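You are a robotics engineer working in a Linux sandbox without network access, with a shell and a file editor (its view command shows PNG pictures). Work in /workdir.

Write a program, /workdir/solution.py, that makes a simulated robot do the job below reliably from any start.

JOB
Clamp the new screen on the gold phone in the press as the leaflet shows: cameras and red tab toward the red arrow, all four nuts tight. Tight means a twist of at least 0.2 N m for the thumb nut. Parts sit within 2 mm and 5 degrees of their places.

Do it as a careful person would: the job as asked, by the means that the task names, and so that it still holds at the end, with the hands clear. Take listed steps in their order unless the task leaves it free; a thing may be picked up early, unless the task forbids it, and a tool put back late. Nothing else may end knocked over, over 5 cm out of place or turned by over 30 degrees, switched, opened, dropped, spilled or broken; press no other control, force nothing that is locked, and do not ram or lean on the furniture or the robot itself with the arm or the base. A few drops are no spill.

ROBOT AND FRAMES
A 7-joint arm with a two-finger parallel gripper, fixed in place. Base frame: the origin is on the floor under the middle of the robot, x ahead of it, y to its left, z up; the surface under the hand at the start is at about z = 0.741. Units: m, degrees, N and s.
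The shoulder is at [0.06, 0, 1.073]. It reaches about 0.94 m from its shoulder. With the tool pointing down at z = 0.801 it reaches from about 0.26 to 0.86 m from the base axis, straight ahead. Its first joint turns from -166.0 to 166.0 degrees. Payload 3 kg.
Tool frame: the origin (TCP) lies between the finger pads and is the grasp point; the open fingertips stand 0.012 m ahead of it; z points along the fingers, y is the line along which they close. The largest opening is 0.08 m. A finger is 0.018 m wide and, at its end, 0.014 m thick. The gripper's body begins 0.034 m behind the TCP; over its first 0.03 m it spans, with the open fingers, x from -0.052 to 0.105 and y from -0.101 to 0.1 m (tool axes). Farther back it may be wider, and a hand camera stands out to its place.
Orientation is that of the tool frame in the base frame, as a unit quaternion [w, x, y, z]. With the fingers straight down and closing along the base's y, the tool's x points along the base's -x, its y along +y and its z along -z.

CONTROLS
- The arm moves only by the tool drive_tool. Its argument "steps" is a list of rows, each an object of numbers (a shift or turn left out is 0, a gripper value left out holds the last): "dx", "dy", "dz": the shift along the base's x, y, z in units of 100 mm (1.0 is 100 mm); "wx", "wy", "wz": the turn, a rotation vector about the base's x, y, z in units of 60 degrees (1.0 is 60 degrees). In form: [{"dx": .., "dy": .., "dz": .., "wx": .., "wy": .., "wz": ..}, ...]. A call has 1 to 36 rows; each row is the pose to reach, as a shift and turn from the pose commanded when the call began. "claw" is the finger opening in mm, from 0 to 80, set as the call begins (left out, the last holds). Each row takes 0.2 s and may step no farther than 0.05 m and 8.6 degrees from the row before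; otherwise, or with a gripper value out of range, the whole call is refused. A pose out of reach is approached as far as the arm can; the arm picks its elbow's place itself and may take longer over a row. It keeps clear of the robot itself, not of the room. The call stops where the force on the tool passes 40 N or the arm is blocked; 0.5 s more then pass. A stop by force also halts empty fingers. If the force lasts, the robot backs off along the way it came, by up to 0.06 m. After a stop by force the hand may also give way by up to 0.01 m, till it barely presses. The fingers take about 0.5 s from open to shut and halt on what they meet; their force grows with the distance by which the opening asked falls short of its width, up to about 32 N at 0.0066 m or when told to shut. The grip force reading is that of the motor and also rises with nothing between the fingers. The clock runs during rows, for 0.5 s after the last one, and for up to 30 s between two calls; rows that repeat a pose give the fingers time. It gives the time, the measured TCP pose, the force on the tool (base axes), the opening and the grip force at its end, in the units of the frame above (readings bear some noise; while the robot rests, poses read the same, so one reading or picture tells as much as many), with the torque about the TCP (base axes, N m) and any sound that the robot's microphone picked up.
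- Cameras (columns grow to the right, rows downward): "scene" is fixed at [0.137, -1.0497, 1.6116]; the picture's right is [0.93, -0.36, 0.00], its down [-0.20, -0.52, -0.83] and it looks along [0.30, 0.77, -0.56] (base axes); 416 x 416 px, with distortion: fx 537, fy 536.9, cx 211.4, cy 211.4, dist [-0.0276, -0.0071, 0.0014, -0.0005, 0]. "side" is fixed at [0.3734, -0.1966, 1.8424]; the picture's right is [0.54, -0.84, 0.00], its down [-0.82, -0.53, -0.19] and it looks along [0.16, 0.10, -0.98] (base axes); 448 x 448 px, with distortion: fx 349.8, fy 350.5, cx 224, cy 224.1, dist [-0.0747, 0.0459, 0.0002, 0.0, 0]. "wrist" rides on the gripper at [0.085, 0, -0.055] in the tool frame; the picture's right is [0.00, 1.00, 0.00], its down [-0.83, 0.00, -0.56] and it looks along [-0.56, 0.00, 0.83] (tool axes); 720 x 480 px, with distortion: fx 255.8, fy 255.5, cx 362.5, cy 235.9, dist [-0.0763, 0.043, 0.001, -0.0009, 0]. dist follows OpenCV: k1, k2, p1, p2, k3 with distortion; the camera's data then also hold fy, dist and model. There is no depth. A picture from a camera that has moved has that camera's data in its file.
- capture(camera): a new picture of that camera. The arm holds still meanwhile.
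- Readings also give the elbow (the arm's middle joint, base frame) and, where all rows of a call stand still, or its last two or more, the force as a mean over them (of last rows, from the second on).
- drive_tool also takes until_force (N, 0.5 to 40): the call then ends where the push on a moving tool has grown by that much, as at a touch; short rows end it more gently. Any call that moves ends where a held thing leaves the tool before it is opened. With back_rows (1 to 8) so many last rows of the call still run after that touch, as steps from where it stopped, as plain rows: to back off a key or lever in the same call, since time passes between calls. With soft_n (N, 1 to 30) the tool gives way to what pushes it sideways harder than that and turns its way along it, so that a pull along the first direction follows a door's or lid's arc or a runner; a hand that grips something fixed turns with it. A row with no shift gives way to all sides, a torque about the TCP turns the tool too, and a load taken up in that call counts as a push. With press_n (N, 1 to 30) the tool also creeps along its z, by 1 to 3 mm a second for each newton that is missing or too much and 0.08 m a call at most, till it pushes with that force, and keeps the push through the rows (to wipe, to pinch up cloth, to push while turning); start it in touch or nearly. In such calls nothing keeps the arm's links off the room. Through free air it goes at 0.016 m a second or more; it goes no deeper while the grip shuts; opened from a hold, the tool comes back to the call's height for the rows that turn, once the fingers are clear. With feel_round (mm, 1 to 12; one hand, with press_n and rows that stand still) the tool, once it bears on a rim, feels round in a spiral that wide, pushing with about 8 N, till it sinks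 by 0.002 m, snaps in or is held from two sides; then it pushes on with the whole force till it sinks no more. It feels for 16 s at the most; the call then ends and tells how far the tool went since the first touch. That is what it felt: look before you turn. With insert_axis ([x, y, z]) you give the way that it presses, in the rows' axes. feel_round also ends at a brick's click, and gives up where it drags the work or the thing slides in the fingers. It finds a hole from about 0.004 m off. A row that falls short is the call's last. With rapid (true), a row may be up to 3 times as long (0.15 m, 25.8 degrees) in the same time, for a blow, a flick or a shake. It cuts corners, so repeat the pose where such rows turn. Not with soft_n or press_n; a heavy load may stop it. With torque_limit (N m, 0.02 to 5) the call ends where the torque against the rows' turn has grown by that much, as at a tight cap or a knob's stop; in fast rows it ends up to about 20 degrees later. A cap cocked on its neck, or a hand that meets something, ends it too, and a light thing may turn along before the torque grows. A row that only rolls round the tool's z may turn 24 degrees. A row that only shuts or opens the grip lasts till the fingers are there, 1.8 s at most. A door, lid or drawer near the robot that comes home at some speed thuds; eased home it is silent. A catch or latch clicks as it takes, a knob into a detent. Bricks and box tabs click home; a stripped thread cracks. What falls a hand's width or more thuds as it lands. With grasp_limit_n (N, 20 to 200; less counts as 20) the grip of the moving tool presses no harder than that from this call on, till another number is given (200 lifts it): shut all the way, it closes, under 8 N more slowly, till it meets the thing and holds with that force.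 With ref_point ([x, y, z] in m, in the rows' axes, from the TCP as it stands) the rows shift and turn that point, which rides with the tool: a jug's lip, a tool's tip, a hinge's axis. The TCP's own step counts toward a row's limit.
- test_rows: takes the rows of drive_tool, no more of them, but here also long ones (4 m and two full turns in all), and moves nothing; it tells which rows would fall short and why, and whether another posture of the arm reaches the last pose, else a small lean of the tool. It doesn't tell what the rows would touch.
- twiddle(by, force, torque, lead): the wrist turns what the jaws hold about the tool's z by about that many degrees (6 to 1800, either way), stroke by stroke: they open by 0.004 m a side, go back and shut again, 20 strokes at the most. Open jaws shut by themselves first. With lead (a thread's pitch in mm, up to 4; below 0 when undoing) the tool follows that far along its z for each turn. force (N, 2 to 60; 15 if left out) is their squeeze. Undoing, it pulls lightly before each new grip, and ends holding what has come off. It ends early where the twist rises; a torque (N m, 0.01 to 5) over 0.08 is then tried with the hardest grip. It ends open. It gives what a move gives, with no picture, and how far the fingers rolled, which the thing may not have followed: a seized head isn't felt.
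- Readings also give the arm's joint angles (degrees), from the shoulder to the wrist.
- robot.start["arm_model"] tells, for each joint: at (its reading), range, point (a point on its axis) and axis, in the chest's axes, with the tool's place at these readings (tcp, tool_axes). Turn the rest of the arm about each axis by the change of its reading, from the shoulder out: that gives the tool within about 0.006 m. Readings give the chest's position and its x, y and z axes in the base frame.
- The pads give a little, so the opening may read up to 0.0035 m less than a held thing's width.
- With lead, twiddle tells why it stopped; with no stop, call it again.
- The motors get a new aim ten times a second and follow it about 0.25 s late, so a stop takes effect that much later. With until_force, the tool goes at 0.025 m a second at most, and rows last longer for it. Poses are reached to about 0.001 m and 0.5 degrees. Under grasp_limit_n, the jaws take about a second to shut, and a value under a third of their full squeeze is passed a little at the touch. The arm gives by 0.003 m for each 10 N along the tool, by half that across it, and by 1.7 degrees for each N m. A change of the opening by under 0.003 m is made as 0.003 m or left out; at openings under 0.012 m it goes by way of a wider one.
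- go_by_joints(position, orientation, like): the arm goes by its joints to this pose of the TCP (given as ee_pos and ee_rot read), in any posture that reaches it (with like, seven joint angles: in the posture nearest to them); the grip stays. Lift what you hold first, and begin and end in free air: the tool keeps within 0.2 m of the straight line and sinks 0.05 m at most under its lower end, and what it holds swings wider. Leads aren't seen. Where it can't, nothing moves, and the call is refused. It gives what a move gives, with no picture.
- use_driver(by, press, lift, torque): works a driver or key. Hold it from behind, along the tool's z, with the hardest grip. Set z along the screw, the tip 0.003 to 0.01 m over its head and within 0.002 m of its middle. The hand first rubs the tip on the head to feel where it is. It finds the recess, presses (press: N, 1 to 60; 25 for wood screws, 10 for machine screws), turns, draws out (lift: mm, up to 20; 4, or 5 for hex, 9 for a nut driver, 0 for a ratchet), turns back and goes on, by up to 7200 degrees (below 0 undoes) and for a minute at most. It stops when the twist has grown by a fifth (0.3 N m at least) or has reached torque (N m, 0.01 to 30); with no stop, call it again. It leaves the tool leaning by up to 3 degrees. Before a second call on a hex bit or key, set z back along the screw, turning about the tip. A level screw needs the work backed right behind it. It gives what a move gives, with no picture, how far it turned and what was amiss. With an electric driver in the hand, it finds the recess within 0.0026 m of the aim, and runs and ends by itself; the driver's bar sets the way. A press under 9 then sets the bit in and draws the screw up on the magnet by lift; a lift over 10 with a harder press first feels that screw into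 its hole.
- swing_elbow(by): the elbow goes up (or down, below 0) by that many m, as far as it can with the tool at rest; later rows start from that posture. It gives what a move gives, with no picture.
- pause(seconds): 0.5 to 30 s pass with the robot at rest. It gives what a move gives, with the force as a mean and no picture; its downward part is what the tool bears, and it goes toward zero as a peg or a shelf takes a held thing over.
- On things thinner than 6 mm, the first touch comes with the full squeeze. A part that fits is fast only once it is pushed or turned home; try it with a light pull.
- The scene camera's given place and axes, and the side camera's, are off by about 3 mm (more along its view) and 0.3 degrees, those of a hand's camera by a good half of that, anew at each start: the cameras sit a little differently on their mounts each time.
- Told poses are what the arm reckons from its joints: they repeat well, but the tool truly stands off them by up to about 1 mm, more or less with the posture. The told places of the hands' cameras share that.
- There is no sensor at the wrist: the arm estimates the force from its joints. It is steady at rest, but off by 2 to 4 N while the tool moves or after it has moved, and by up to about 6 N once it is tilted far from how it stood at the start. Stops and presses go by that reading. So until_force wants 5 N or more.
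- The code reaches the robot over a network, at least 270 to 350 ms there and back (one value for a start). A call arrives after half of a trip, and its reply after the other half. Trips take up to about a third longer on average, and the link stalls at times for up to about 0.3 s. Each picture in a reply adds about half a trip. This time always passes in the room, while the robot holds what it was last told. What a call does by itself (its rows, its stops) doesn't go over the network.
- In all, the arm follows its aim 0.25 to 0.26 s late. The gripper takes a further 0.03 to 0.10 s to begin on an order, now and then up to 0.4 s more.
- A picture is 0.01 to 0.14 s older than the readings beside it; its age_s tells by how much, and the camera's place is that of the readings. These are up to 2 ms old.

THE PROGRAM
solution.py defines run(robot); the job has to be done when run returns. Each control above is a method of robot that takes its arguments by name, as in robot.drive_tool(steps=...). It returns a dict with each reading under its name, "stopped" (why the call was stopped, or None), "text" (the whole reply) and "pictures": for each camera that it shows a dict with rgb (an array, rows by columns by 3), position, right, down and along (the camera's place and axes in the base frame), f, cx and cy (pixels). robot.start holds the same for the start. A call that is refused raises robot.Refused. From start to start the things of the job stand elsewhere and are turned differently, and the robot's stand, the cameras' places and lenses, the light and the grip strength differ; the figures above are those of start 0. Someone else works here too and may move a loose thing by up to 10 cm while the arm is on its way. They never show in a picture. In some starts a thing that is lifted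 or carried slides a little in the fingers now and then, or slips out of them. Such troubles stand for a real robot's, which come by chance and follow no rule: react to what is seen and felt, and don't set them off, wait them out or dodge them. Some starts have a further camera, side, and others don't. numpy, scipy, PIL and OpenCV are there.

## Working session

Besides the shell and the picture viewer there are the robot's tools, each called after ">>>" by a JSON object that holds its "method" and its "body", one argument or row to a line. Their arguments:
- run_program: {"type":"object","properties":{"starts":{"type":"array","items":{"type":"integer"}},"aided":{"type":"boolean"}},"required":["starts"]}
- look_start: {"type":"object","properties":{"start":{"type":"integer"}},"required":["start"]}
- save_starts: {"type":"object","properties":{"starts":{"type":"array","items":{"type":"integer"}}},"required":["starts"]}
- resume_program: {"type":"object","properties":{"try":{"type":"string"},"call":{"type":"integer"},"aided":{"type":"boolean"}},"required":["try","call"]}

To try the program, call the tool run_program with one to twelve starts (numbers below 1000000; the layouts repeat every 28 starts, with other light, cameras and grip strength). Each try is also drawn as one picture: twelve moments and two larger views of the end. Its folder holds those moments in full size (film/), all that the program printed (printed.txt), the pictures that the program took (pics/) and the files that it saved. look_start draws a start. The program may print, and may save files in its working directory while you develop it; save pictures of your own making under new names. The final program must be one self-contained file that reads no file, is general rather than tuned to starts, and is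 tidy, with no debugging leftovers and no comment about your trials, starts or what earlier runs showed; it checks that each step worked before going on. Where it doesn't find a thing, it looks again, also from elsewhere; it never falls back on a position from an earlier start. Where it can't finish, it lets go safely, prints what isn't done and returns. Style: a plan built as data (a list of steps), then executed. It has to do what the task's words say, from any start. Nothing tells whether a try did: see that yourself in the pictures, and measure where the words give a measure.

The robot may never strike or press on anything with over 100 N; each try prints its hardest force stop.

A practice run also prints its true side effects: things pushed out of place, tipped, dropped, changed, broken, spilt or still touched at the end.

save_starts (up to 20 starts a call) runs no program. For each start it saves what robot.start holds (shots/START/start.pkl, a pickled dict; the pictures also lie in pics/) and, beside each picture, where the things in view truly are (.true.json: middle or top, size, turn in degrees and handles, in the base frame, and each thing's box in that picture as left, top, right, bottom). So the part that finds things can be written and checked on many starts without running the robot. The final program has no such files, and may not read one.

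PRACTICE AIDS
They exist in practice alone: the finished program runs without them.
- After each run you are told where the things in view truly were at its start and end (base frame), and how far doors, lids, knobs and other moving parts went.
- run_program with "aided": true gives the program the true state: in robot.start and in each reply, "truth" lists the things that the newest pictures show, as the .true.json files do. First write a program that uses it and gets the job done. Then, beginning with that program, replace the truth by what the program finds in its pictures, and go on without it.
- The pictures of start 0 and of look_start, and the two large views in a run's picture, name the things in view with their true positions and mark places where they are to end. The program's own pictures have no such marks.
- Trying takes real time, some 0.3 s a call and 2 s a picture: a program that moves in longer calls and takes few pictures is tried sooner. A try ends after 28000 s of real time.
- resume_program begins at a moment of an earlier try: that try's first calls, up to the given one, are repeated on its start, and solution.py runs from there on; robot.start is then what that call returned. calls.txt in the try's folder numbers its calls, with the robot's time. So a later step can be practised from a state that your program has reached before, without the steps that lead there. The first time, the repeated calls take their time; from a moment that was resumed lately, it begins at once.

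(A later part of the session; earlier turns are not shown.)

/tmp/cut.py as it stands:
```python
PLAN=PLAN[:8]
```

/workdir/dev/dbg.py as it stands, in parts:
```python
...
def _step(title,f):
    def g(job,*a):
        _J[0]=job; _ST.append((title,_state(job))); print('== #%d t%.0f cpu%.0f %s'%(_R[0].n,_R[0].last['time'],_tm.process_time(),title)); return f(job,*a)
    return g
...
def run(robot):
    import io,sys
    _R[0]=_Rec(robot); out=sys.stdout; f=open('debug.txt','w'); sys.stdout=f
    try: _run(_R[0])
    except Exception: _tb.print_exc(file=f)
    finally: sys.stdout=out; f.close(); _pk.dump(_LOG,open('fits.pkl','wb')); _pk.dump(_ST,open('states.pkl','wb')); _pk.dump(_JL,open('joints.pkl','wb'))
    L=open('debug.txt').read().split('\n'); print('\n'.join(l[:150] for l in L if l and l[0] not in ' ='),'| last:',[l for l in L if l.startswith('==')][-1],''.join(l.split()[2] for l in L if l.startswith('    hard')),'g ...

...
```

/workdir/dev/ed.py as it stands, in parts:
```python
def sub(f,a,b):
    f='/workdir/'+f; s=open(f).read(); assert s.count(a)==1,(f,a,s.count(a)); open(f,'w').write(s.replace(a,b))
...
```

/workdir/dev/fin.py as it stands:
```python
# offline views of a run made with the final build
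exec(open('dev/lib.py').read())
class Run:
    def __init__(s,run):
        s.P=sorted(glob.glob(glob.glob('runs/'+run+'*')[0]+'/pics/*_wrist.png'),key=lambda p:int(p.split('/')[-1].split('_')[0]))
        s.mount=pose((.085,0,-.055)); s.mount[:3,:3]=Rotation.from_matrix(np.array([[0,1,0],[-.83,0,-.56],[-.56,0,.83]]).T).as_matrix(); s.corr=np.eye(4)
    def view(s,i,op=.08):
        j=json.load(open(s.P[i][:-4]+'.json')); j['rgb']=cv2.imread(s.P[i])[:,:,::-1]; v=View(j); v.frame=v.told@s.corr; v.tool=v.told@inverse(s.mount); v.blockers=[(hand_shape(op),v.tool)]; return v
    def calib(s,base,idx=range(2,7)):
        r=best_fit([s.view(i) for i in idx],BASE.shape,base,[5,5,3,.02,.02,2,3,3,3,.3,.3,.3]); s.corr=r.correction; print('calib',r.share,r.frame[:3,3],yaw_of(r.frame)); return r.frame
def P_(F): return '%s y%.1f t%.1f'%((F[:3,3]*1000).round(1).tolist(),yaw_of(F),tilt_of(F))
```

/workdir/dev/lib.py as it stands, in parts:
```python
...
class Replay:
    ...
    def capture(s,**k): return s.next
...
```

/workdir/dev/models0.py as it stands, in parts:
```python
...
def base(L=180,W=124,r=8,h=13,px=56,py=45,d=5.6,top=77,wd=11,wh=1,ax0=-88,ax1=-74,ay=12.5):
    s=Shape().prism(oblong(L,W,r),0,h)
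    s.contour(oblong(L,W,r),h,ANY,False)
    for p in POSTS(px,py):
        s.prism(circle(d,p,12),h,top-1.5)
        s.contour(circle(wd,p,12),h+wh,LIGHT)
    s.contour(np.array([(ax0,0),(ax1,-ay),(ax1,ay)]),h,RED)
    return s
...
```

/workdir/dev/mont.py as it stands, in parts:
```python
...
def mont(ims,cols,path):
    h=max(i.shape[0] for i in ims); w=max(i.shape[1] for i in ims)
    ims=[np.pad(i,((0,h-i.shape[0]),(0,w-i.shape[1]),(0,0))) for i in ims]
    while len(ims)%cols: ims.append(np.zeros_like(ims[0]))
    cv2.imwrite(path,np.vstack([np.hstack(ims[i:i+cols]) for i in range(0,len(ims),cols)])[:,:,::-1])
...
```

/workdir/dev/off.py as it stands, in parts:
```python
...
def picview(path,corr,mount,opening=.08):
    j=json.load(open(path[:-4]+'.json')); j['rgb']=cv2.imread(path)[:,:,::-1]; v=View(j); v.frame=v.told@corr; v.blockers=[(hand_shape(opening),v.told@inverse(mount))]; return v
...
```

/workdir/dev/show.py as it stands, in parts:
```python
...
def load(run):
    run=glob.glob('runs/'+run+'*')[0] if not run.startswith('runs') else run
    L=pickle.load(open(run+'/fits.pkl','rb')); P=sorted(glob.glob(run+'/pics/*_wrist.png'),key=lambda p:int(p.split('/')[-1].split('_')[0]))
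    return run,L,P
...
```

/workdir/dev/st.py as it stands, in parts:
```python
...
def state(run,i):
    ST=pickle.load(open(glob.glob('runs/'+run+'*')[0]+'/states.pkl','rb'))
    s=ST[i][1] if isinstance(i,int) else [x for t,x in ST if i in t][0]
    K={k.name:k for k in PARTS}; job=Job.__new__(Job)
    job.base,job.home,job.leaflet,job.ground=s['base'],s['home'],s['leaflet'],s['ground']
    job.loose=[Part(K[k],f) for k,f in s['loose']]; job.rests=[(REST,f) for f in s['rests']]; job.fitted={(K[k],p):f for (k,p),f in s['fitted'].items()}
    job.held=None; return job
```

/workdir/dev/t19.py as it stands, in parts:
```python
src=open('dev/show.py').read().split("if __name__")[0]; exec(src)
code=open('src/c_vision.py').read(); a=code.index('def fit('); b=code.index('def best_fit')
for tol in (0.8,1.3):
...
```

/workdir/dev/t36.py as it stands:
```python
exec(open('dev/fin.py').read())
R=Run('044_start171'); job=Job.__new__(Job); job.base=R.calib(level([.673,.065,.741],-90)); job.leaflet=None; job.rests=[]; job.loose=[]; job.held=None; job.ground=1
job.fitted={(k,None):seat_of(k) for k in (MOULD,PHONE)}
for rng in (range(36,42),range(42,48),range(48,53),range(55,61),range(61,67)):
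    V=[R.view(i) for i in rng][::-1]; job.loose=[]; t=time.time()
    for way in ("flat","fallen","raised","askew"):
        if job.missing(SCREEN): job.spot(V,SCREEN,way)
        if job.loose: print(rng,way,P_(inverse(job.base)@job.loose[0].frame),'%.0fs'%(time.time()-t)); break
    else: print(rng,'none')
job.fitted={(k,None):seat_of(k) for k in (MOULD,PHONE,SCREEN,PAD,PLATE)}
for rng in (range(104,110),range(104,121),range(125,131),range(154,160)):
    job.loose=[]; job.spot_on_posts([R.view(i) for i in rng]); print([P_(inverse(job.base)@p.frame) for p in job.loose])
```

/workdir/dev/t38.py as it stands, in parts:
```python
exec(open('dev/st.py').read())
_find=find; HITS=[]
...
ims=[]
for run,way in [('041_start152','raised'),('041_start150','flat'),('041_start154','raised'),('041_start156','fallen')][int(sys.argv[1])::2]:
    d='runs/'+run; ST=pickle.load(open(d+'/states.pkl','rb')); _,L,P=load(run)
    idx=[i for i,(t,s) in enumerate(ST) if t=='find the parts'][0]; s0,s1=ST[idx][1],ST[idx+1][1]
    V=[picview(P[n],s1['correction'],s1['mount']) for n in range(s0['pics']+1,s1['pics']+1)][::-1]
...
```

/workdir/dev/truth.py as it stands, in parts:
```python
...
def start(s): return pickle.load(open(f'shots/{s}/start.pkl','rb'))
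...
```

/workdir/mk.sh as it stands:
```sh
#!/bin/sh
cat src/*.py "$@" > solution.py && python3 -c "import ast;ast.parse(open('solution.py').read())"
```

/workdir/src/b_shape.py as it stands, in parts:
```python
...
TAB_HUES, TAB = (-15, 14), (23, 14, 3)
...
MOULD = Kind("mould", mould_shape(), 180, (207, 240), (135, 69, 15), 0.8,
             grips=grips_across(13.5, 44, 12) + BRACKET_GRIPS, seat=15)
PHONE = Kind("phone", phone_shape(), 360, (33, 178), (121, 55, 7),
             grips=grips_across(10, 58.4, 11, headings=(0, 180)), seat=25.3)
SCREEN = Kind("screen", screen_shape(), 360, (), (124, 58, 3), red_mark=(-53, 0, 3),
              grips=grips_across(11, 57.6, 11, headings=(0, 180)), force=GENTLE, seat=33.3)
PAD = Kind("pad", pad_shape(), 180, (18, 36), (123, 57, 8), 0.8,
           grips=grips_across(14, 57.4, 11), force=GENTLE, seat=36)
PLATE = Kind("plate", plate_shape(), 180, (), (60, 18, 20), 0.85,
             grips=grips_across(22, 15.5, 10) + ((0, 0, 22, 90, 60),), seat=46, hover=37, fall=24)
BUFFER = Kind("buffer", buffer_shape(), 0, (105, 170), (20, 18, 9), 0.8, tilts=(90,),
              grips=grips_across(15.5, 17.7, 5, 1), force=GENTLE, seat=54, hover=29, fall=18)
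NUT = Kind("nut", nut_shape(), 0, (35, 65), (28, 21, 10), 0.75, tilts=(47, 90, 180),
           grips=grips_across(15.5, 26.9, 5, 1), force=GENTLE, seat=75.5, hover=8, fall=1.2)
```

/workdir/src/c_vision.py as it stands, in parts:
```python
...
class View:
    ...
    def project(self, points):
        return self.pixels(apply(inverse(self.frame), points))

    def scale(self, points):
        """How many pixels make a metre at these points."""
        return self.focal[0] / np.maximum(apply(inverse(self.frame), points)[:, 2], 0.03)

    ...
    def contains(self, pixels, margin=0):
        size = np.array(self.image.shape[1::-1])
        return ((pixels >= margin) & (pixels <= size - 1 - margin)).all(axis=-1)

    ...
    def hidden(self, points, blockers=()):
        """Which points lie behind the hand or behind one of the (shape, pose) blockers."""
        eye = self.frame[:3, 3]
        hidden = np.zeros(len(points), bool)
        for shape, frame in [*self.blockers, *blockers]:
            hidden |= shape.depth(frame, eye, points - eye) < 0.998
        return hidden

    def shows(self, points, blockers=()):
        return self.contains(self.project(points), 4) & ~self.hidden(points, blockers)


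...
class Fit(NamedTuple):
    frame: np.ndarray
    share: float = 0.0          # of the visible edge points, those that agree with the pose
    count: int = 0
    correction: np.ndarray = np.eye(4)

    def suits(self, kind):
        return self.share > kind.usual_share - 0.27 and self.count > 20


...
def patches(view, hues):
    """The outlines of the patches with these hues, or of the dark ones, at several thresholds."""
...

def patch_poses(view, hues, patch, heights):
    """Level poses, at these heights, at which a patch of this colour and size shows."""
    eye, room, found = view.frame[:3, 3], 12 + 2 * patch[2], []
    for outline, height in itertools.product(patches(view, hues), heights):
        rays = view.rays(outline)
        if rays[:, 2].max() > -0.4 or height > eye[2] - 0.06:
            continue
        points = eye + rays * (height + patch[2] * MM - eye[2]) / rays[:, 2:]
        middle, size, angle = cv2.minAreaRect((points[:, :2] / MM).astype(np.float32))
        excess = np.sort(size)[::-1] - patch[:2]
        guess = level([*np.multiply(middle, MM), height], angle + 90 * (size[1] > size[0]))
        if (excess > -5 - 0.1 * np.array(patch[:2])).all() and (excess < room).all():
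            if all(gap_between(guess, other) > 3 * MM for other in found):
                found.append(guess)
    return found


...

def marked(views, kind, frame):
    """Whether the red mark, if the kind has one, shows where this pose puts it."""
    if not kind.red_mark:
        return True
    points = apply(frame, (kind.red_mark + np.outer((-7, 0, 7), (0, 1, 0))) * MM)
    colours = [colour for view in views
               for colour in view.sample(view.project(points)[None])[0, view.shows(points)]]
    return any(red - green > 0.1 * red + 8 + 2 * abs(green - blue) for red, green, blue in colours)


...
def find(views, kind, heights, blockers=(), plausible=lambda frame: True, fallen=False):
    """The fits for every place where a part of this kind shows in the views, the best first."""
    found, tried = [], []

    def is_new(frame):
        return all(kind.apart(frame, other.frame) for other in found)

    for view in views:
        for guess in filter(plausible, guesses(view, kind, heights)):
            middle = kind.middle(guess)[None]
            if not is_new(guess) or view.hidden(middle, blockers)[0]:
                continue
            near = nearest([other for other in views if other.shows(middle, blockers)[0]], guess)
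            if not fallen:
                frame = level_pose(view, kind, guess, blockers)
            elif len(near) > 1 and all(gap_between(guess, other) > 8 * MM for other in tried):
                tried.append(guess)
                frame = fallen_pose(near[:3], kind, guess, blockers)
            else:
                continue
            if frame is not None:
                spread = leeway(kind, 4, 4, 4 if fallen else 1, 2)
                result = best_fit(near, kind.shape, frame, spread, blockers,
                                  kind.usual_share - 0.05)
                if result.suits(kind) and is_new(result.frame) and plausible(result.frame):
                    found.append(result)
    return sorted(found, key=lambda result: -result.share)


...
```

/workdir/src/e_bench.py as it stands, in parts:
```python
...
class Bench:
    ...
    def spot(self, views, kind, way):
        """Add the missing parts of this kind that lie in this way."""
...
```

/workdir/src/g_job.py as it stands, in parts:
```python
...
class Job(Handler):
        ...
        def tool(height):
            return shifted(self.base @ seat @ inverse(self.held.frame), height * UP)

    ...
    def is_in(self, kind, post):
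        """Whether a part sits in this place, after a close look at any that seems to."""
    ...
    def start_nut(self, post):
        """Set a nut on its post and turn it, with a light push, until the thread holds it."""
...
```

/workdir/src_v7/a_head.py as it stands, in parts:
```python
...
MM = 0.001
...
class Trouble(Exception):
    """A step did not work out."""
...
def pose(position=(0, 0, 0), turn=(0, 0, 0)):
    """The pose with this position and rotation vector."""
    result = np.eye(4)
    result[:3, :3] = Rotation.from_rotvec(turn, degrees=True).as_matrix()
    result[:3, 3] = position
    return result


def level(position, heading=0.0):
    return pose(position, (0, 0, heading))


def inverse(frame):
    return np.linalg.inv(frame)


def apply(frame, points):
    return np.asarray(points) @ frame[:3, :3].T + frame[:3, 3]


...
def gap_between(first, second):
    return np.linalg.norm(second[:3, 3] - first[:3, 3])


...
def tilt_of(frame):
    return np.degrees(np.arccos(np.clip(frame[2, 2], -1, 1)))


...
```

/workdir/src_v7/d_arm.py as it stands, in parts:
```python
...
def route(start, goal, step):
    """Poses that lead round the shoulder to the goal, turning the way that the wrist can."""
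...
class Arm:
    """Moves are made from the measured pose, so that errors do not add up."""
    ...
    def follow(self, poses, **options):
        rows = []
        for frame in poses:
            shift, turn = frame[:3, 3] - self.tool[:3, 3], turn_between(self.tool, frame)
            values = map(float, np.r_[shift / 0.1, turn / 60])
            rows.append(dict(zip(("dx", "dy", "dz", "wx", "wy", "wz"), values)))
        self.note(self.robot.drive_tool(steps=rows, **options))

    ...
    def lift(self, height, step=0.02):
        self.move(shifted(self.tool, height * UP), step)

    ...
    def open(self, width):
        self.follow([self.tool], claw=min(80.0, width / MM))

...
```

View /workdir/view/a.png

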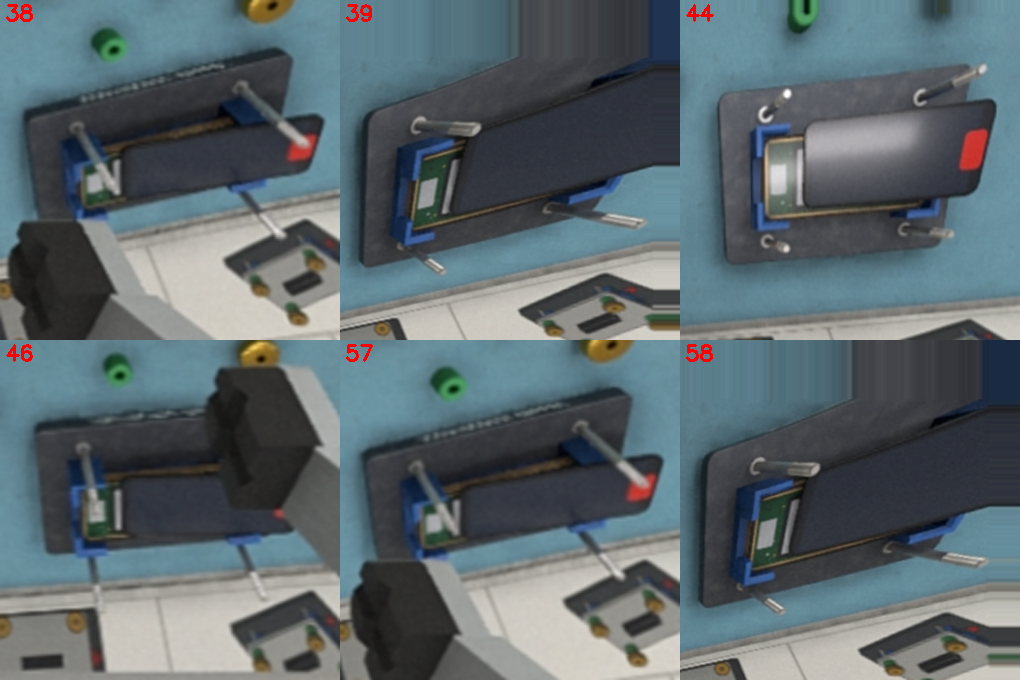

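```bash
cd /workdir && python3 - <<'E'
exec(open('dev/ed.py').read())
s=open('src/c_vision.py').read()
a=s.index('def patch_poses('); b=s.index('def marked(')
s=s[:a]+'''def patch_poses(view, hues, patch, heights, fill=0.0):
    """Level poses, at these heights, at which a patch of this colour and size shows.

    The patch has to fill at least the given share of the rectangle round it.
    """
    eye, room, found = view.frame[:3, 3], 12 + 2 * patch[2], []
    for outline, height in itertools.product(patches(view, hues), heights):
        rays = view.rays(outline)
        if rays[:, 2].max() > -0.4 or height > eye[2] - 0.06:
            continue
        points = eye + rays * (height + patch[2] * MM - eye[2]) / rays[:, 2:]
        points = (points[:, :2] / MM).astype(np.float32)
        middle, size, angle = cv2.minAreaRect(points)
        excess = np.sort(size)[::-1] - patch[:2]
        guess = level([*np.multiply(middle, MM), height], angle + 90 * (size[1] > size[0]))
        if ((excess > -5 - 0.1 * np.array(patch[:2])).all() and (excess < room).all()
                and cv2.contourArea(points) >= fill * np.prod(size)
                and all(gap_between(guess, other) > 3 * MM for other in found)):
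            found.append(guess)
    return found


def guesses(view, kind, heights, blockers):
    """Where a part of this kind may lie. On the dark press, only its tab gives the screen away."""
    found = patch_poses(view, kind.hues, kind.patch, heights)
    for tab in patch_poses(view, TAB_HUES, TAB, heights, 0.74) if kind is SCREEN else ():
        if not view.hidden(kind.middle(tab)[None], blockers)[0]:
            found += [tab @ level((0, 0, 0), turn) @ pose((-kind.red_mark[0] * MM, 0, 0))
                      for turn in (90, -90)]
    return found


'''+s[b:]
open('src/c_vision.py','w').write(s)
sub('src/c_vision.py',"guesses(view, kind, heights)):","guesses(view, kind, heights, blockers)):")
E
cat > dev/t39.py <<'E'
exec(open('dev/st.py').read())
for run in ['041_start152','041_start150','041_start154','041_start156','042_start165','042_start166'][int(sys.argv[1])::2]:
    d='runs/'+run; ST=pickle.load(open(d+'/states.pkl','rb')); _,L,P=load(run)
    idx=[i for i,(t,s) in enumerate(ST) if t=='find the parts'][0]; s0,s1=ST[idx][1],ST[idx+1][1]
    V=[picview(P[n],s1['correction'],s1['mount']) for n in range(s0['pics']+1,s1['pics']+1)][::-1]
    job=state(run,idx+1); true=[p for p in job.loose if p.kind is SCREEN][0]; T=true.frame@pose((-.053,0,0)); A=job.base@pose((-.08,0,.012)); t0=time.time()
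    print(run,'tab in views',[int(any(gap_between(t,T)<.008 for t in patch_poses(v,TAB_HUES,TAB,[T[2,3]],.74))) for v in V if v.shows(T[None,:3,3])[0]],'arrow',[int(any(gap_between(t,A)<.008 for t in patch_poses(v,TAB_HUES,TAB,[A[2,3]],.74))) for v in V if v.shows(A[None,:3,3])[0]],end=' ')
    job.missing=lambda k:5
    for way in ('flat','fallen','raised','askew'): job.spot(V,SCREEN,way)
    print('extra',[(p.frame[:3,3].round(3).tolist(),round(tilt_of(p.frame))) for p in job.loose if p.kind is SCREEN][1:],'%.0fs'%(time.time()-t0),flush=True)
E
timeout 570 python3 dev/t39.py 0 > /tmp/a0 2>&1 & timeout 570 python3 dev/t39.py 1 > /tmp/a1 2>&1; wait; cat /tmp/a0 /tmp/a1; sed -i 's/for rng in (range(36,42).*/for rng in (range(36,42),range(55,61),range(42,48)):/' dev/t36.py; timeout 250 python3 dev/t36.py | head -4
```

```text
041_start152 tab in views [1, 1, 1] arrow [0, 0, 0, 0, 1] extra [] 61s
041_start154 tab in views [1, 1, 1] arrow [0, 1, 0, 1, 0] extra [] 50s
042_start165 tab in views [1, 1, 1, 1] arrow [0, 0, 0, 0, 1] extra [] 61s
041_start150 tab in views [1, 1, 1] arrow [0, 0, 0, 0, 0] extra [] 48s
041_start156 tab in views [1, 1, 1] arrow [0, 0, 0, 1, 1] extra [] 87s
042_start166 tab in views [1, 1, 1] arrow [0, 1, 0, 1, 1] extra [] 51s
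calib 0.9904191616766467 [0.67502705 0.06467053 0.74246498] -90.07859299022515
range(36, 42) raised [-28.8, -6.9, 43.2] y-0.3 t1.2 51s
range(55, 61) raised [-29.0, -5.6, 40.1] y0.9 t4.5 51s
range(42, 48) raised [-28.6, -4.7, 43.5] y1.3 t0.8 52s
```

```bash
cd /workdir && cat > dev/drop.py <<'E'

_CAP=7000
_RG=[None]; _DONE={}
_QUOTA={MOULD:1,PHONE:1,SCREEN:1,PAD:1,PLATE:1,BUFFER:2,NUT:2}
_tv=Job.travel
def _travel(job,goal,opening=None):
    import sys
    if _RG[0] is None: _RG[0]=np.random.default_rng(int(_R[0].start['pictures']['wrist']['rgb'].sum())+_SEED)
    if not job.held or sys._getframe(1).f_code.co_name!='lower_onto': return _tv(job,goal,opening)
    kind=job.held.kind; nth=sum(k is kind for k,_ in job.fitted)
    if _DONE.get(kind,0)>=_QUOTA[kind] or nth<2*_DONE.get(kind,0): return _tv(job,goal,opening)
    _DONE[kind]=_DONE.get(kind,0)+1; arm=job.arm
    def move(g,step=.04,**o):
        if step!=.03: return Arm.move(arm,g,step,**o)
        del arm.move
        poses=route(arm.tool,g,step)[:20]; k=int(_RG[0].integers(1,len(poses)+1))
        if k>1: arm.follow(poses[:k-1])
        arm.follow(poses[k-1:k+1],claw=min(80.,job.held_width/MM+8))
        print('Dropped',kind.name,'row',k,'of',len(poses),'at',(apply(inverse(job.base),arm.tool[:3,3])*1e3).round().tolist())
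        job.held=None; raise Trouble('injected')
    arm.move=move
    return _tv(job,goal,opening)
Job.travel=_travel
_SEED=0
def _start(job,post):
    if not job.is_in(NUT,post): job.start_nut(post)
PLAN=PLAN[:15]+[('start nut %d'%p,_step('start nut %d'%p,_start),p) for p in range(4)]+PLAN[-1:]
E
sed -i "s/for l in L if l and l\[0\] not in ' =')/for l in L if l and l[0] not in ' =' and 'injected' not in l)/" dev/dbg.py; ./mk.sh dev/dbg.py
```

```text
(no output)
```

>>> {"method": "run_program", "body": {
  "starts": [173,171]
}}

```text
start 173: the program ran to its end; ended at 1811 s after 879 calls; force stops 0; side effects: none; picture: runs/045_start173/film.png
truly, at the start (base frame, m): press base middle [0.669, 0.11, 0.78], turned 180.0 degrees; phone mould middle [0.728, 0.326, 0.755], turned -71.0 degrees; opened gold phone middle [0.518, 0.221, 0.76], turned -87.0 degrees; new screen middle [0.62, 0.311, 0.757], turned -89.0 degrees; pressure pad middle [0.497, -0.152, 0.747], turned -108.0 degrees; pressure plate middle [0.701, -0.158, 0.755], turned -94.0 degrees; rubber buffer middle [0.536, 0.072, 0.75], turned -149.0 degrees; rubber buffer middle [0.703, -0.053, 0.75], turned -169.0 degrees; rubber buffer middle [0.609, -0.086, 0.75], turned -14.0 degrees; rubber buffer middle [0.476, 0.011, 0.75], turned -121.0 degrees; thumb nut middle [0.569, -0.003, 0.749], turned 59.0 degrees; thumb nut middle [0.451, 0.115, 0.747], turned 149.0 degrees; thumb nut middle [0.694, 0.0, 0.749], turned -154.0 degrees; thumb nut middle [0.738, -0.31, 0.749], turned 68.0 degrees; screen rest middle [0.62, 0.311, 0.749], turned -89.0 degrees
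truly, at the end (base frame, m): press base middle [0.669, 0.11, 0.78], turned 179.0 degrees; phone mould middle [0.669, 0.11, 0.77], turned 179.0 degrees; opened gold phone middle [0.669, 0.11, 0.77], turned 179.0 degrees; new screen middle [0.669, 0.11, 0.776], turned 180.0 degrees; pressure pad middle [0.669, 0.11, 0.782], turned 179.0 degrees; pressure plate middle [0.669, 0.11, 0.8], turned 179.0 degrees; rubber buffer middle [0.613, 0.156, 0.803], turned -121.0 degrees; rubber buffer middle [0.724, 0.064, 0.803], turned 170.0 degrees; rubber buffer middle [0.725, 0.155, 0.803], turned -51.0 degrees; rubber buffer middle [0.612, 0.066, 0.803], turned -128.0 degrees; thumb nut middle [0.724, 0.065, 0.819], turned 173.0 degrees; thumb nut middle [0.612, 0.066, 0.819], turned 172.0 degrees; thumb nut middle [0.613, 0.156, 0.819], turned -42.0 degrees; thumb nut middle [0.725, 0.155, 0.819], turned -106.0 degrees; phone rest middle [0.518, 0.221, 0.749], turned -87.0 degrees; screen rest middle [0.62, 0.311, 0.749], turned -89.0 degrees
Trouble with the step 'put a buffer on post 2': the arm was stopped (stopped in row 5: the held thing left the tool; the commanded pose is now the mea
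Trouble with the step 'screw a nut onto post 4': the arm was stopped (stopped in row 3: the held thing left the tool; the commanded pose is now the me
Trouble with the step 'screw a nut onto post 4': the arm was stopped (stopped in row 11: the held thing left the tool; the commanded pose is now the m
Tipped nut [543.9, -94.0, 756.2] y-148.6 t177.5 last 30
The screen is clamped on the phone, and all four nuts are tight. | last: == #877 t1807 cpu122 take the hand away 0000010010011111101111111111 grip 26.7

start 171: the program ran to its end; ended at 1739 s after 882 calls; force stops 0; side effects: none; picture: runs/045_start171/film.png
truly, at the start (base frame, m): press base middle [0.673, 0.065, 0.78], turned -90.0 degrees; phone mould middle [0.717, 0.28, 0.755], turned -92.0 degrees; opened gold phone middle [0.48, 0.292, 0.76], turned -115.0 degrees; new screen middle [0.595, 0.274, 0.757], turned -90.0 degrees; pressure pad middle [0.587, -0.195, 0.747], turned -67.0 degrees; pressure plate middle [0.716, -0.171, 0.755], turned -89.0 degrees; rubber buffer middle [0.766, 0.069, 0.75], turned 55.0 degrees; rubber buffer middle [0.569, 0.037, 0.75], turned 1.0 degrees; rubber buffer middle [0.454, -0.08, 0.748], turned -113.0 degrees; rubber buffer middle [0.486, 0.17, 0.75], turned 66.0 degrees; thumb nut middle [0.418, -0.203, 0.747], turned -42.0 degrees; thumb nut middle [0.504, 0.004, 0.749], turned -173.0 degrees; thumb nut middle [0.567, 0.135, 0.749], turned 162.0 degrees; thumb nut middle [0.597, -0.07, 0.749], turned -168.0 degrees; green phone middle [0.56, -0.535, 0.81], turned -90.0 degrees; red phone middle [0.612, -0.535, 0.81], turned -90.0 degrees
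truly, at the end (base frame, m): press base middle [0.673, 0.064, 0.78], turned -90.0 degrees; phone mould middle [0.673, 0.064, 0.77], turned -90.0 degrees; opened gold phone middle [0.673, 0.064, 0.77], turned -90.0 degrees; new screen middle [0.673, 0.064, 0.776], turned -90.0 degrees; pressure pad middle [0.673, 0.064, 0.782], turned -89.0 degrees; pressure plate middle [0.673, 0.065, 0.8], turned -90.0 degrees; rubber buffer middle [0.717, 0.121, 0.803], turned 138.0 degrees; rubber buffer middle [0.628, 0.008, 0.803], turned 45.0 degrees; rubber buffer middle [0.718, 0.009, 0.803], turned -99.0 degrees; rubber buffer middle [0.628, 0.12, 0.803], turned 57.0 degrees; thumb nut middle [0.628, 0.008, 0.819], turned -88.0 degrees; thumb nut middle [0.718, 0.009, 0.819], turned -97.0 degrees; thumb nut middle [0.717, 0.121, 0.819], turned 160.0 degrees; thumb nut middle [0.627, 0.12, 0.819], turned -68.0 degrees; leaflet middle [0.892, 0.065, 0.873], turned -90.0 degrees; screen rest middle [0.595, 0.274, 0.749], turned -90.0 degrees
Trouble with the step 'screw a nut onto post 1': the nut is not in the fingers.
Trouble with the step 'screw a nut onto post 1': the arm was stopped (stopped in row 4: the held thing left the tool; the commanded pose is now the me
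Trouble with the step 'screw a nut onto post 3': the arm was stopped (stopped in row 11: the held thing left the tool; the commanded pose is now the m
Tipped nut [715.4, -114.7, 756.6] y-128.2 t177.1 last -46
The screen is clamped on the phone, and all four nuts are tight. | last: == #880 t1735 cpu126 take the hand away 000001111101111111111111 grip 44.7
```

```bash
cd /workdir && cat > dev/fresh.py <<'E'

_ai=Arm.__init__
def _init(self,robot):
    robot.start=dict(robot.start,pictures=robot.capture(camera='wrist')['pictures']); _ai(self,robot)
    self.lift(.06)
Arm.__init__=_init
E
echo 'PLAN=PLAN[:9]' > /tmp/cut.py; ./mk.sh dev/dbg.py dev/fresh.py /tmp/cut.py
```

```text
(no output)
```

>>> {"method": "resume_program", "body": {
  "try": "044_start173",
  "call": 65
}}

```text
start 173: the program ran to its end; ended at 431 s after 142 calls; force stops 0; side effects: none; picture: runs/046_start173/film.png
truly, at the start (base frame, m): press base middle [0.669, 0.11, 0.78], turned 180.0 degrees; phone mould middle [0.728, 0.326, 0.755], turned -71.0 degrees; opened gold phone middle [0.518, 0.221, 0.76], turned -87.0 degrees; new screen middle [0.62, 0.311, 0.757], turned -89.0 degrees; pressure pad middle [0.497, -0.152, 0.747], turned -108.0 degrees; pressure plate middle [0.701, -0.158, 0.755], turned -94.0 degrees; rubber buffer middle [0.536, 0.072, 0.75], turned -149.0 degrees; rubber buffer middle [0.703, -0.053, 0.75], turned -169.0 degrees; rubber buffer middle [0.609, -0.086, 0.75], turned -14.0 degrees; rubber buffer middle [0.476, 0.011, 0.75], turned -121.0 degrees; thumb nut middle [0.569, -0.003, 0.749], turned 59.0 degrees; thumb nut middle [0.451, 0.115, 0.747], turned 149.0 degrees; thumb nut middle [0.694, 0.0, 0.749], turned -154.0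 degrees; thumb nut middle [0.738, -0.31, 0.749], turned 68.0 degrees; screen rest middle [0.62, 0.311, 0.749], turned -89.0 degrees
truly, at the end (base frame, m): press base middle [0.669, 0.11, 0.78], turned 180.0 degrees; phone mould middle [0.669, 0.11, 0.77], turned 180.0 degrees; opened gold phone middle [0.669, 0.111, 0.771], turned 180.0 degrees; new screen middle [0.669, 0.111, 0.776], turned 180.0 degrees; pressure pad middle [0.497, -0.152, 0.747], turned -108.0 degrees; pressure plate middle [0.701, -0.158, 0.755], turned -94.0 degrees; rubber buffer middle [0.536, 0.072, 0.75], turned -149.0 degrees; rubber buffer middle [0.703, -0.053, 0.75], turned -169.0 degrees; rubber buffer middle [0.609, -0.086, 0.75], turned -14.0 degrees; rubber buffer middle [0.476, 0.011, 0.75], turned -121.0 degrees; thumb nut middle [0.569, -0.003, 0.749], turned 59.0 degrees; thumb nut middle [0.451, 0.115, 0.747], turned 149.0 degrees; thumb nut middle [0.694, 0.0, 0.749], turned -154.0 degrees; thumb nut middle [0.738, -0.31, 0.749], turned 68.0 degrees; phone rest middle [0.518, 0.221, 0.749], turned -87.0 degrees; screen rest middle [0.62, 0.311, 0.749], turned -89.0 degrees
Trouble with the step 'set the mould on the two pins': the hand met something on its way down to the mould.
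The screen is clamped on the phone, and all four nuts are tight. | last: == #122 t397 cpu68 lay the screen on the phone, red tab toward the arrow  grip 26.7
```

```bash
cd /workdir && cut -c1-200 runs/046_start173/debug.txt | head -42; ./mk.sh dev/dbg.py dev/drop.py
```

```text
== #2 t144 cpu1 find the press base
== #5 t148 cpu1 measure the base and the camera
      #15 p7 calibrate 0.97 n1183 d[1.9, 0.5, 0.1] r[-0.0, -0.0, -0.1]
== #15 t164 cpu2 find the leaflet
      #16 swing_elbow t167 z886.4 F[0.1, -0.1, 0.1] op79.8 |   0 None [32.5, -66.0]
== #20 t172 cpu3 find the parts
== #32 t190 cpu23 clear the room round the press
== #32 t190 cpu32 bring the press within reach
== #32 t190 cpu32 set the mould on the two pins
      #33 swing_elbow t221 z1000.8 F[0.3, 0.3, -1.3] op79.8 |   0 None [32.5, 7.4]
      #36 swing_elbow t227 z831.2 F[-0.3, -0.2, -1.1] op57.8 |   0 None [28.3, -87.3]
      #39 p17 measure 0.84 n587 d[-0.1, 0.9, -0.8] r[1.5, -0.4, 0.2]
    seen [668.8, 357.5, 752.5] y122.0 t19.0 []
      #42 drive_tool t238 z768.4 F[0.0, -0.1, 2.2] op57.6 | stopped in row 10: the force on the tool changed by as much as was asked; t 
Trouble with the step 'set the mould on the two pins': the hand met something on its way down to the mould.
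      #49 p19 measure_base 0.98 n486 d[-0.3, 0.1, 0.0] r[-0.0, -0.0, -0.0]
    base [669.9, 110.6, 741.1] y179.6 t0.0 short -26.0
      #52 swing_elbow t257 z1001.2 F[-0.3, 0.4, -0.3] op79.6 |   0 None [5.2, -2.3]
    parts [('mould', '[669.6, 357.9, 753.5] y121.8 t17.5'), ('phone', '[519.7, 222.0, 755.6] y-87.3 t1.2'), ('screen', '[620.0, 311.4, 756.3] y-86.5 t0.0')]
== #62 t271 cpu59 set the mould on the two pins
      #67 p27 measure 0.86 n598 d[0.2, 0.4, -0.9] r[1.4, -0.5, 0.4]
    seen [668.9, 357.7, 752.8] y122.0 t18.8 []
    took mould cost 1.3 grip [0.0, 0.0, 13.5] tilt 0 twist 46 r 0.712 op 43.6
      #77 drive_tool t325 z755.2 F[-0.6, 0.0, 1.6] op43.6 | stopped in row 13: the force on the tool changed by as much as was asked; t 
      #83 p29 measure 0.93 n682 d[0.1, -0.2, -2.2] r[-0.1, -0.3, -0.1]
    seen [406.7, 237.7, 739.0] y94.3 t0.0 []
    took mould cost 0.8 grip [0.0, 0.0, 13.5] tilt 0 twist 15 r 0.421 op 43.6
      #91 p30 measure_held 0.83 n198 d[-0.8, -0.0, 0.3] r[0.5, -0.1, 0.2]
      #91 p30 measure_base 1.00 n152 d[0.4, -0.3, -0.0] r[-0.0, -0.0, 0.0]
      #93 p31 measure_held 0.78 n186 d[-0.2, -0.0, 0.1] r[0.7, -0.0, -0.0]
      #93 p31 measure_base 1.00 n108 d[-0.1, 0.2, -0.0] r[-0.0, 0.0, 0.0]
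      #95 drive_tool t355 z771.3 F[0.3, -0.3, 1.4] op43.6 | stopped in row 12: the force on the tool changed by as much as was asked; t 
      #96 p32 measure_held 0.79 n190 d[0.0, 0.1, 0.1] r[-0.1, 0.3, 0.1]
      offset 0.3 over 1.1 turn 0.3
      #99 p33 put_in 0.89 n328 d[0.2, 0.4, 0.6] r[0.0, -0.2, -0.0]
      offset 0.4 over 0.6 turn 0.2
      offset 0.4 over 0.6 turn 0.2
== #99 t359 cpu64 lay the phone in the mould, cameras toward the arrow
      #105 p35 measure 0.83 n486 d[0.3, -0.4, -1.1] r[-0.7, 0.7, 0.0]
    seen [519.2, 221.7, 754.5] y-87.3 t0.0 []
    took phone cost 1.2 grip [0.0, 0.0, 10.0] tilt 0 twist 22 r 0.510 op 57.6
      #114 p36 measure_held 0.92 n244 d[-0.3, 0.1, 0.5] r[0.1, 0.3, 0.1]
```

>>> {"method": "run_program", "body": {
  "starts": [181,182,183,185]
}}

```text
start 181: the program ran to its end; ended at 912 s after 293 calls; force stops 0; side effects: none; picture: runs/047_start181/film.png
truly, at the start (base frame, m): press base middle [0.691, 0.085, 0.78], turned 173.0 degrees; phone mould middle [0.743, 0.267, 0.755], turned -89.0 degrees; opened gold phone middle [0.562, 0.284, 0.76], turned -94.0 degrees; new screen middle [0.662, 0.262, 0.757], turned -89.0 degrees; pressure pad middle [0.582, -0.243, 0.747], turned 105.0 degrees; pressure plate middle [0.756, -0.265, 0.755], turned 78.0 degrees; rubber buffer middle [0.444, 0.147, 0.748], turned -119.0 degrees; rubber buffer middle [0.751, -0.051, 0.75], turned -97.0 degrees; rubber buffer middle [0.575, 0.186, 0.75], turned -27.0 degrees; rubber buffer middle [0.463, 0.015, 0.748], turned -11.0 degrees; thumb nut middle [0.475, 0.102, 0.747], turned -170.0 degrees; thumb nut middle [0.661, -0.095, 0.749], turned 8.0 degrees; thumb nut middle [0.592, -0.043, 0.749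], turned -37.0 degrees; thumb nut middle [0.594, -0.107, 0.749], turned 25.0 degrees; screen rest middle [0.662, 0.262, 0.749], turned -89.0 degrees
truly, at the end (base frame, m): press base middle [0.691, 0.085, 0.78], turned 173.0 degrees; phone mould middle [0.691, 0.085, 0.77], turned 173.0 degrees; opened gold phone middle [0.629, 0.295, 0.755], turned -85.0 degrees; new screen middle [0.713, 0.259, 0.743], turned -89.0 degrees; pressure pad middle [0.582, -0.243, 0.747], turned 105.0 degrees; pressure plate middle [0.756, -0.265, 0.755], turned 78.0 degrees; rubber buffer middle [0.444, 0.147, 0.748], turned -119.0 degrees; rubber buffer middle [0.751, -0.051, 0.75], turned -97.0 degrees; rubber buffer middle [0.575, 0.186, 0.75], turned -27.0 degrees; rubber buffer middle [0.463, 0.015, 0.748], turned -11.0 degrees; thumb nut middle [0.475, 0.102, 0.747], turned -170.0 degrees; thumb nut middle [0.661, -0.095, 0.749], turned 8.0 degrees; thumb nut middle [0.592, -0.043, 0.749], turned -37.0 degrees; thumb nut middle [0.594, -0.107, 0.749], turned 25.0 degrees; leaflet middle [0.942, 0.065, 0.873], turned -90.0 degrees; screen rest middle [0.662, 0.262, 0.749], turned -89.0 degrees
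Dropped mould row 5 of 13 at [-22.0, -96.0, 111.0]
Dropped phone row 2 of 12 at [110.0, -144.0, 108.0]
Trouble with the step 'lay the phone in the mould, cameras toward the arrow': the phone is nowhere to be seen.
Trouble with the step 'lay the phone in the mould, cameras toward the arrow': the phone is nowhere to be seen.
Trouble with the step 'lay the phone in the mould, cameras toward the arrow': the phone is nowhere to be seen.
Trouble with the step 'lay the phone in the mould, cameras toward the arrow': the phone is nowhere to be seen.
Not done: lay the phone in the mould, cameras toward the arrow; lay the screen on the phone, red tab toward the arrow; lay the pad on the screen; slid | last: == #291 t879 cpu740 lay the phone in the mould, cameras toward the arrow  grip 35.6

start 182: the program ran to its end; ended at 2402 s after 930 calls; force stops 1, the hardest at 40 N; side effects: none; picture: runs/047_start182/film.png
truly, at the start (base frame, m): press base middle [0.502, 0.632, 0.78], turned -49.0 degrees; phone mould middle [0.354, 0.796, 0.755], turned -42.0 degrees; opened gold phone middle [0.186, 0.682, 0.76], turned -43.0 degrees; new screen middle [0.234, 0.761, 0.757], turned -53.0 degrees; pressure pad middle [0.541, 0.334, 0.747], turned 40.0 degrees; pressure plate middle [0.646, 0.469, 0.755], turned -48.0 degrees; rubber buffer middle [0.286, 0.669, 0.75], turned -62.0 degrees; rubber buffer middle [0.377, 0.6, 0.75], turned -56.0 degrees; rubber buffer middle [0.321, 0.559, 0.75], turned 122.0 degrees; rubber buffer middle [0.376, 0.261, 0.748], turned -178.0 degrees; thumb nut middle [0.365, 0.512, 0.749], turned -124.0 degrees; thumb nut middle [0.484, 0.387, 0.749], turned -54.0 degrees; thumb nut middle [0.396, 0.373, 0.747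], turned 72.0 degrees; thumb nut middle [0.25, 0.601, 0.749], turned -112.0 degrees; phone rest middle [0.186, 0.682, 0.749], turned -43.0 degrees
truly, at the end (base frame, m): press base middle [0.498, 0.582, 0.78], turned -49.0 degrees; phone mould middle [0.498, 0.583, 0.77], turned -49.0 degrees; opened gold phone middle [0.498, 0.582, 0.771], turned -49.0 degrees; new screen middle [0.498, 0.583, 0.776], turned -49.0 degrees; pressure pad middle [0.498, 0.582, 0.783], turned 131.0 degrees; pressure plate middle [0.498, 0.582, 0.801], turned -49.0 degrees; rubber buffer middle [0.5, 0.511, 0.804], turned -17.0 degrees; rubber buffer middle [0.427, 0.595, 0.804], turned -37.0 degrees; rubber buffer middle [0.495, 0.654, 0.804], turned 175.0 degrees; rubber buffer middle [0.568, 0.569, 0.804], turned 179.0 degrees; thumb nut middle [0.459, 0.602, 0.81], turned -98.0 degrees; thumb nut middle [0.568, 0.569, 0.824], turned -174.0 degrees; thumb nut middle [0.427, 0.595, 0.824], turned -37.0 degrees; thumb nut middle [0.544, 0.577, 0.803], turned -45.0 degrees; leaflet middle [0.608, 0.804, 0.873], turned -45.0 degrees; phone rest middle [0.186, 0.682, 0.749], turned -43.0 degrees
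Dropped mould row 4 of 9 at [-40.0, -103.0, 109.0]
Dropped phone row 11 of 12 at [-11.0, -0.0, 110.0]
Trouble with the step 'lay the phone in the mould, cameras toward the arrow': the hand met something on its way down to the phone.
Dropped screen row 3 of 12 at [-208.0, -39.0, 109.0]
Dragged screen [325.9, 738.4, 741.0] y-51.6 t0.0
Dropped pad row 1 of 12 at [186.0, -105.0, 109.0]
Dropped plate row 2 of 7 at [101.0, 27.0, 119.0]
Dropped buffer row 10 of 11 at [56.0, 45.0, 111.0]
Dropped buffer row 7 of 7 at [-56.0, 45.0, 111.0]
Dropped nut row 12 of 12 at [55.0, 45.0, 112.0]
Dropped nut row 12 of 19 at [-51.0, -15.0, 125.0]
Trouble with the step 'start nut 2': the nut is nowhere to be seen.
Trouble with the step 'start nut 2': the nut is not where it was.
Trouble with the step 'start nut 2': the nut is nowhere to be seen.
Trouble with the step 'start nut 2': the nut is nowhere to be seen.
Not done: start nut 2; start nut 3; take the hand away. | last: == #928 t2369 cpu4288 start nut 2  grip 31.7

start 183: the program ran to its end; ended at 606 s after 289 calls; force stops 0; side effects: none; picture: runs/047_start183/film.png
truly, at the start (base frame, m): press base middle [0.504, 0.598, 0.78], turned -45.0 degrees; phone mould middle [0.33, 0.822, 0.755], turned 121.0 degrees; opened gold phone middle [0.29, 0.573, 0.76], turned -36.0 degrees; new screen middle [0.288, 0.709, 0.757], turned -54.0 degrees; pressure pad middle [0.548, 0.269, 0.747], turned 150.0 degrees; pressure plate middle [0.7, 0.432, 0.755], turned -135.0 degrees; rubber buffer middle [0.395, 0.418, 0.75], turned 55.0 degrees; rubber buffer middle [0.509, 0.453, 0.75], turned -18.0 degrees; rubber buffer middle [0.446, 0.755, 0.75], turned 87.0 degrees; rubber buffer middle [0.547,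 0.158, 0.748], turned -176.0 degrees; thumb nut middle [0.756, 0.265, 0.747], turned 155.0 degrees; thumb nut middle [0.546, 0.393, 0.749], turned -40.0 degrees; thumb nut middle [0.239, 0.494, 0.747], turned -16.0 degrees; thumb nut middle [0.603, 0.503, 0.749], turned 42.0 degrees; phone rest middle [0.29, 0.573, 0.749], turned -36.0 degrees
truly, at the end (base frame, m): press base middle [0.504, 0.581, 0.78], turned -45.0 degrees; phone mould middle [0.504, 0.581, 0.77], turned 135.0 degrees; opened gold phone middle [0.356, 0.577, 0.753], turned -48.0 degrees; new screen middle [0.288, 0.709, 0.757], turned -54.0 degrees; pressure pad middle [0.548, 0.269, 0.747], turned 150.0 degrees; pressure plate middle [0.7, 0.432, 0.755], turned -135.0 degrees; rubber buffer middle [0.395, 0.418, 0.75], turned 55.0 degrees; rubber buffer middle [0.51, 0.453, 0.75], turned -19.0 degrees; rubber buffer middle [0.426, 0.491, 0.75], turned 60.0 degrees; rubber buffer middle [0.547, 0.158, 0.748], turned -176.0 degrees; thumb nut middle [0.756, 0.265, 0.747], turned 155.0 degrees; thumb nut middle [0.546, 0.393, 0.749], turned -40.0 degrees; thumb nut middle [0.239, 0.494, 0.747], turned -16.0 degrees; thumb nut middle [0.603, 0.503, 0.749], turned 42.0 degrees; phone rest middle [0.29, 0.573, 0.749], turned -36.0 degrees; leaflet middle [0.642, 0.763, 0.873], turned -45.0 degrees
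Trouble with the step 'set the mould on the two pins': the arm was stopped (stopped in row 4: the held thing left the tool; the commanded pose is now 
Dropped mould row 10 of 12 at [13.0, -18.0, 109.0]
Dropped phone row 3 of 8 at [-82.0, -75.0, 109.0]
Trouble with the step 'lay the phone in the mould, cameras toward the arrow': the hand cannot get at the phone.
Trouble with the step 'lay the phone in the mould, cameras toward the arrow': the hand cannot get at the phone.
Trouble with the step 'lay the phone in the mould, cameras toward the arrow': the hand cannot get at the phone.
Trouble with the step 'lay the phone in the mould, cameras toward the arrow': the hand cannot get at the phone.
Not done: lay the phone in the mould, cameras toward the arrow; lay the screen on the phone, red tab toward the arrow; lay the pad on the screen; slid | last: == #282 t584 cpu147 lay the phone in the mould, cameras toward the arrow  grip 26.5

start 185: the program ran to its end; ended at 710 s after 275 calls; force stops 1, the hardest at 40 N; side effects: none; picture: runs/047_start185/film.png
truly, at the start (base frame, m): press base middle [0.539, -0.409, 0.78], turned 45.0 degrees; phone mould middle [0.845, -0.284, 0.755], turned -166.0 degrees; opened gold phone middle [0.511, -0.192, 0.759], turned -109.0 degrees; new screen middle [0.645, -0.246, 0.757], turned -140.0 degrees; pressure pad middle [0.357, -0.634, 0.747], turned 32.0 degrees; pressure plate middle [0.418, -0.768, 0.755], turned 38.0 degrees; rubber buffer middle [0.263, -0.432, 0.748], turned 2.0 degrees; rubber buffer middle [0.605, -0.151, 0.75], turned -135.0 degrees; rubber buffer middle [0.475, -0.305, 0.75], turned 8.0 degrees; rubber buffer middle [0.36, -0.532, 0.75], turned -99.0 degrees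; thumb nut middle [0.323, -0.481, 0.749], turned 48.0 degrees; thumb nut middle [0.365, -0.401, 0.749], turned -64.0 degrees; thumb nut middle [0.448, -0.526, 0.749], turned 10.0 degrees; thumb nut middle [0.256, -0.507, 0.749], turned -4.0 degrees
truly, at the end (base frame, m): press base middle [0.539, -0.409, 0.78], turned 45.0 degrees; phone mould middle [0.539, -0.409, 0.77], turned -134.0 degrees; opened gold phone middle [0.529, -0.222, 0.747], turned -94.0 degrees; new screen middle [0.645, -0.248, 0.757], turned -138.0 degrees; pressure pad middle [0.357, -0.634, 0.747], turned 32.0 degrees; pressure plate middle [0.418, -0.768, 0.755], turned 38.0 degrees; rubber buffer middle [0.263, -0.432, 0.748], turned 2.0 degrees; rubber buffer middle [0.605, -0.151, 0.75], turned -135.0 degrees; rubber buffer middle [0.475, -0.305, 0.75], turned 8.0 degrees; rubber buffer middle [0.36, -0.532, 0.75], turned -99.0 degrees; thumb nut middle [0.323, -0.481, 0.749], turned 48.0 degrees; thumb nut middle [0.365, -0.401, 0.749], turned -64.0 degrees; thumb nut middle [0.448, -0.526, 0.749], turned 10.0 degrees; thumb nut middle [0.256, -0.507, 0.749], turned -4.0 degrees; phone rest middle [0.492, -0.182, 0.747], turned -110.0 degrees; screen rest middle [0.645, -0.246, 0.749], turned -140.0 degrees
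Dropped mould row 6 of 13 at [114.0, -72.0, 111.0]
Dropped phone row 4 of 20 at [109.0, 127.0, 108.0]
Dragged phone [422.7, -150.1, 740.4] y-91.3 t0.0
Trouble with the step 'lay the phone in the mould, cameras toward the arrow': the phone is not where it was.
Trouble with the step 'lay the phone in the mould, cameras toward the arrow': the hand cannot get at the phone.
Trouble with the step 'lay the phone in the mould, cameras toward the arrow': the hand cannot get at the phone.
Trouble with the step 'lay the phone in the mould, cameras toward the arrow': the hand cannot get at the phone.
Not done: lay the phone in the mould, cameras toward the arrow; lay the screen on the phone, red tab toward the arrow; lay the pad on the screen; slid | last: == #268 t686 cpu839 lay the phone in the mould, cameras toward the arrow  grip 35.7
```

```bash
cd /workdir && cat > dev/crop.py <<'E'
# crop.py run x y z half n : crops of the last pictures that see a place from nearest
exec(open('dev/fin.py').read())
def crops(run,p,half,n=3,last=40,size=330):
    R=Run(run); p=np.array([p]); V=[(i,R.view(i)) for i in range(max(0,len(R.P)-last),len(R.P))]
    V=[(i,v) for i,v in V if v.shows(p)[0] and v.contains(v.project(p),40)[0]]; V.sort(key=lambda x:np.linalg.norm(x[1].told[:3,3]-p[0])); out=[];seen=[]
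    for i,v in V:
        if any(np.linalg.norm(v.told[:3,3]-q)<.05 for q in seen): continue
        seen.append(v.told[:3,3]); h=int(v.scale(p)[0]*half); im=cv2.getRectSubPix(v.image.astype(np.uint8),(2*h,2*h),tuple(map(float,v.project(p)[0])))
        im=cv2.resize(im,(size,size),interpolation=cv2.INTER_CUBIC); cv2.putText(im,'%s p%d'%(run[-3:],i),(5,20),0,.6,(255,0,0),2); out.append(im)
        if len(out)==n: break
    return out
E
python3 - <<'E'
exec(open('dev/crop.py').read())
mont(crops('047_start181',(.629,.295,.755),.13)+crops('047_start183',(.356,.577,.753),.13)+crops('047_start185',(.529,-.222,.747),.13)+crops('047_start182',(.498,.582,.81),.1),3,'view/a.png')
E
grep -h "left the tool\|not in the fingers" runs/0[234]*/printed.txt | sed 's/on post [0-9]//; s/onto post [0-9]//' | cut -d"'" -f2 | sort | uniq -c; ls -d runs/0[234]*_start* | wc -l
```

```text
      1 bring the press within reach
      2 clear the room round the press
      2 lay the pad on the screen
      1 lay the phone in the mould, cameras toward the arrow
      2 lay the screen on the phone, red tab toward the arrow
      6 put a buffer 
     29 screw a nut 
      5 set the mould on the two pins
      5 slide the plate onto the four posts
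106
```

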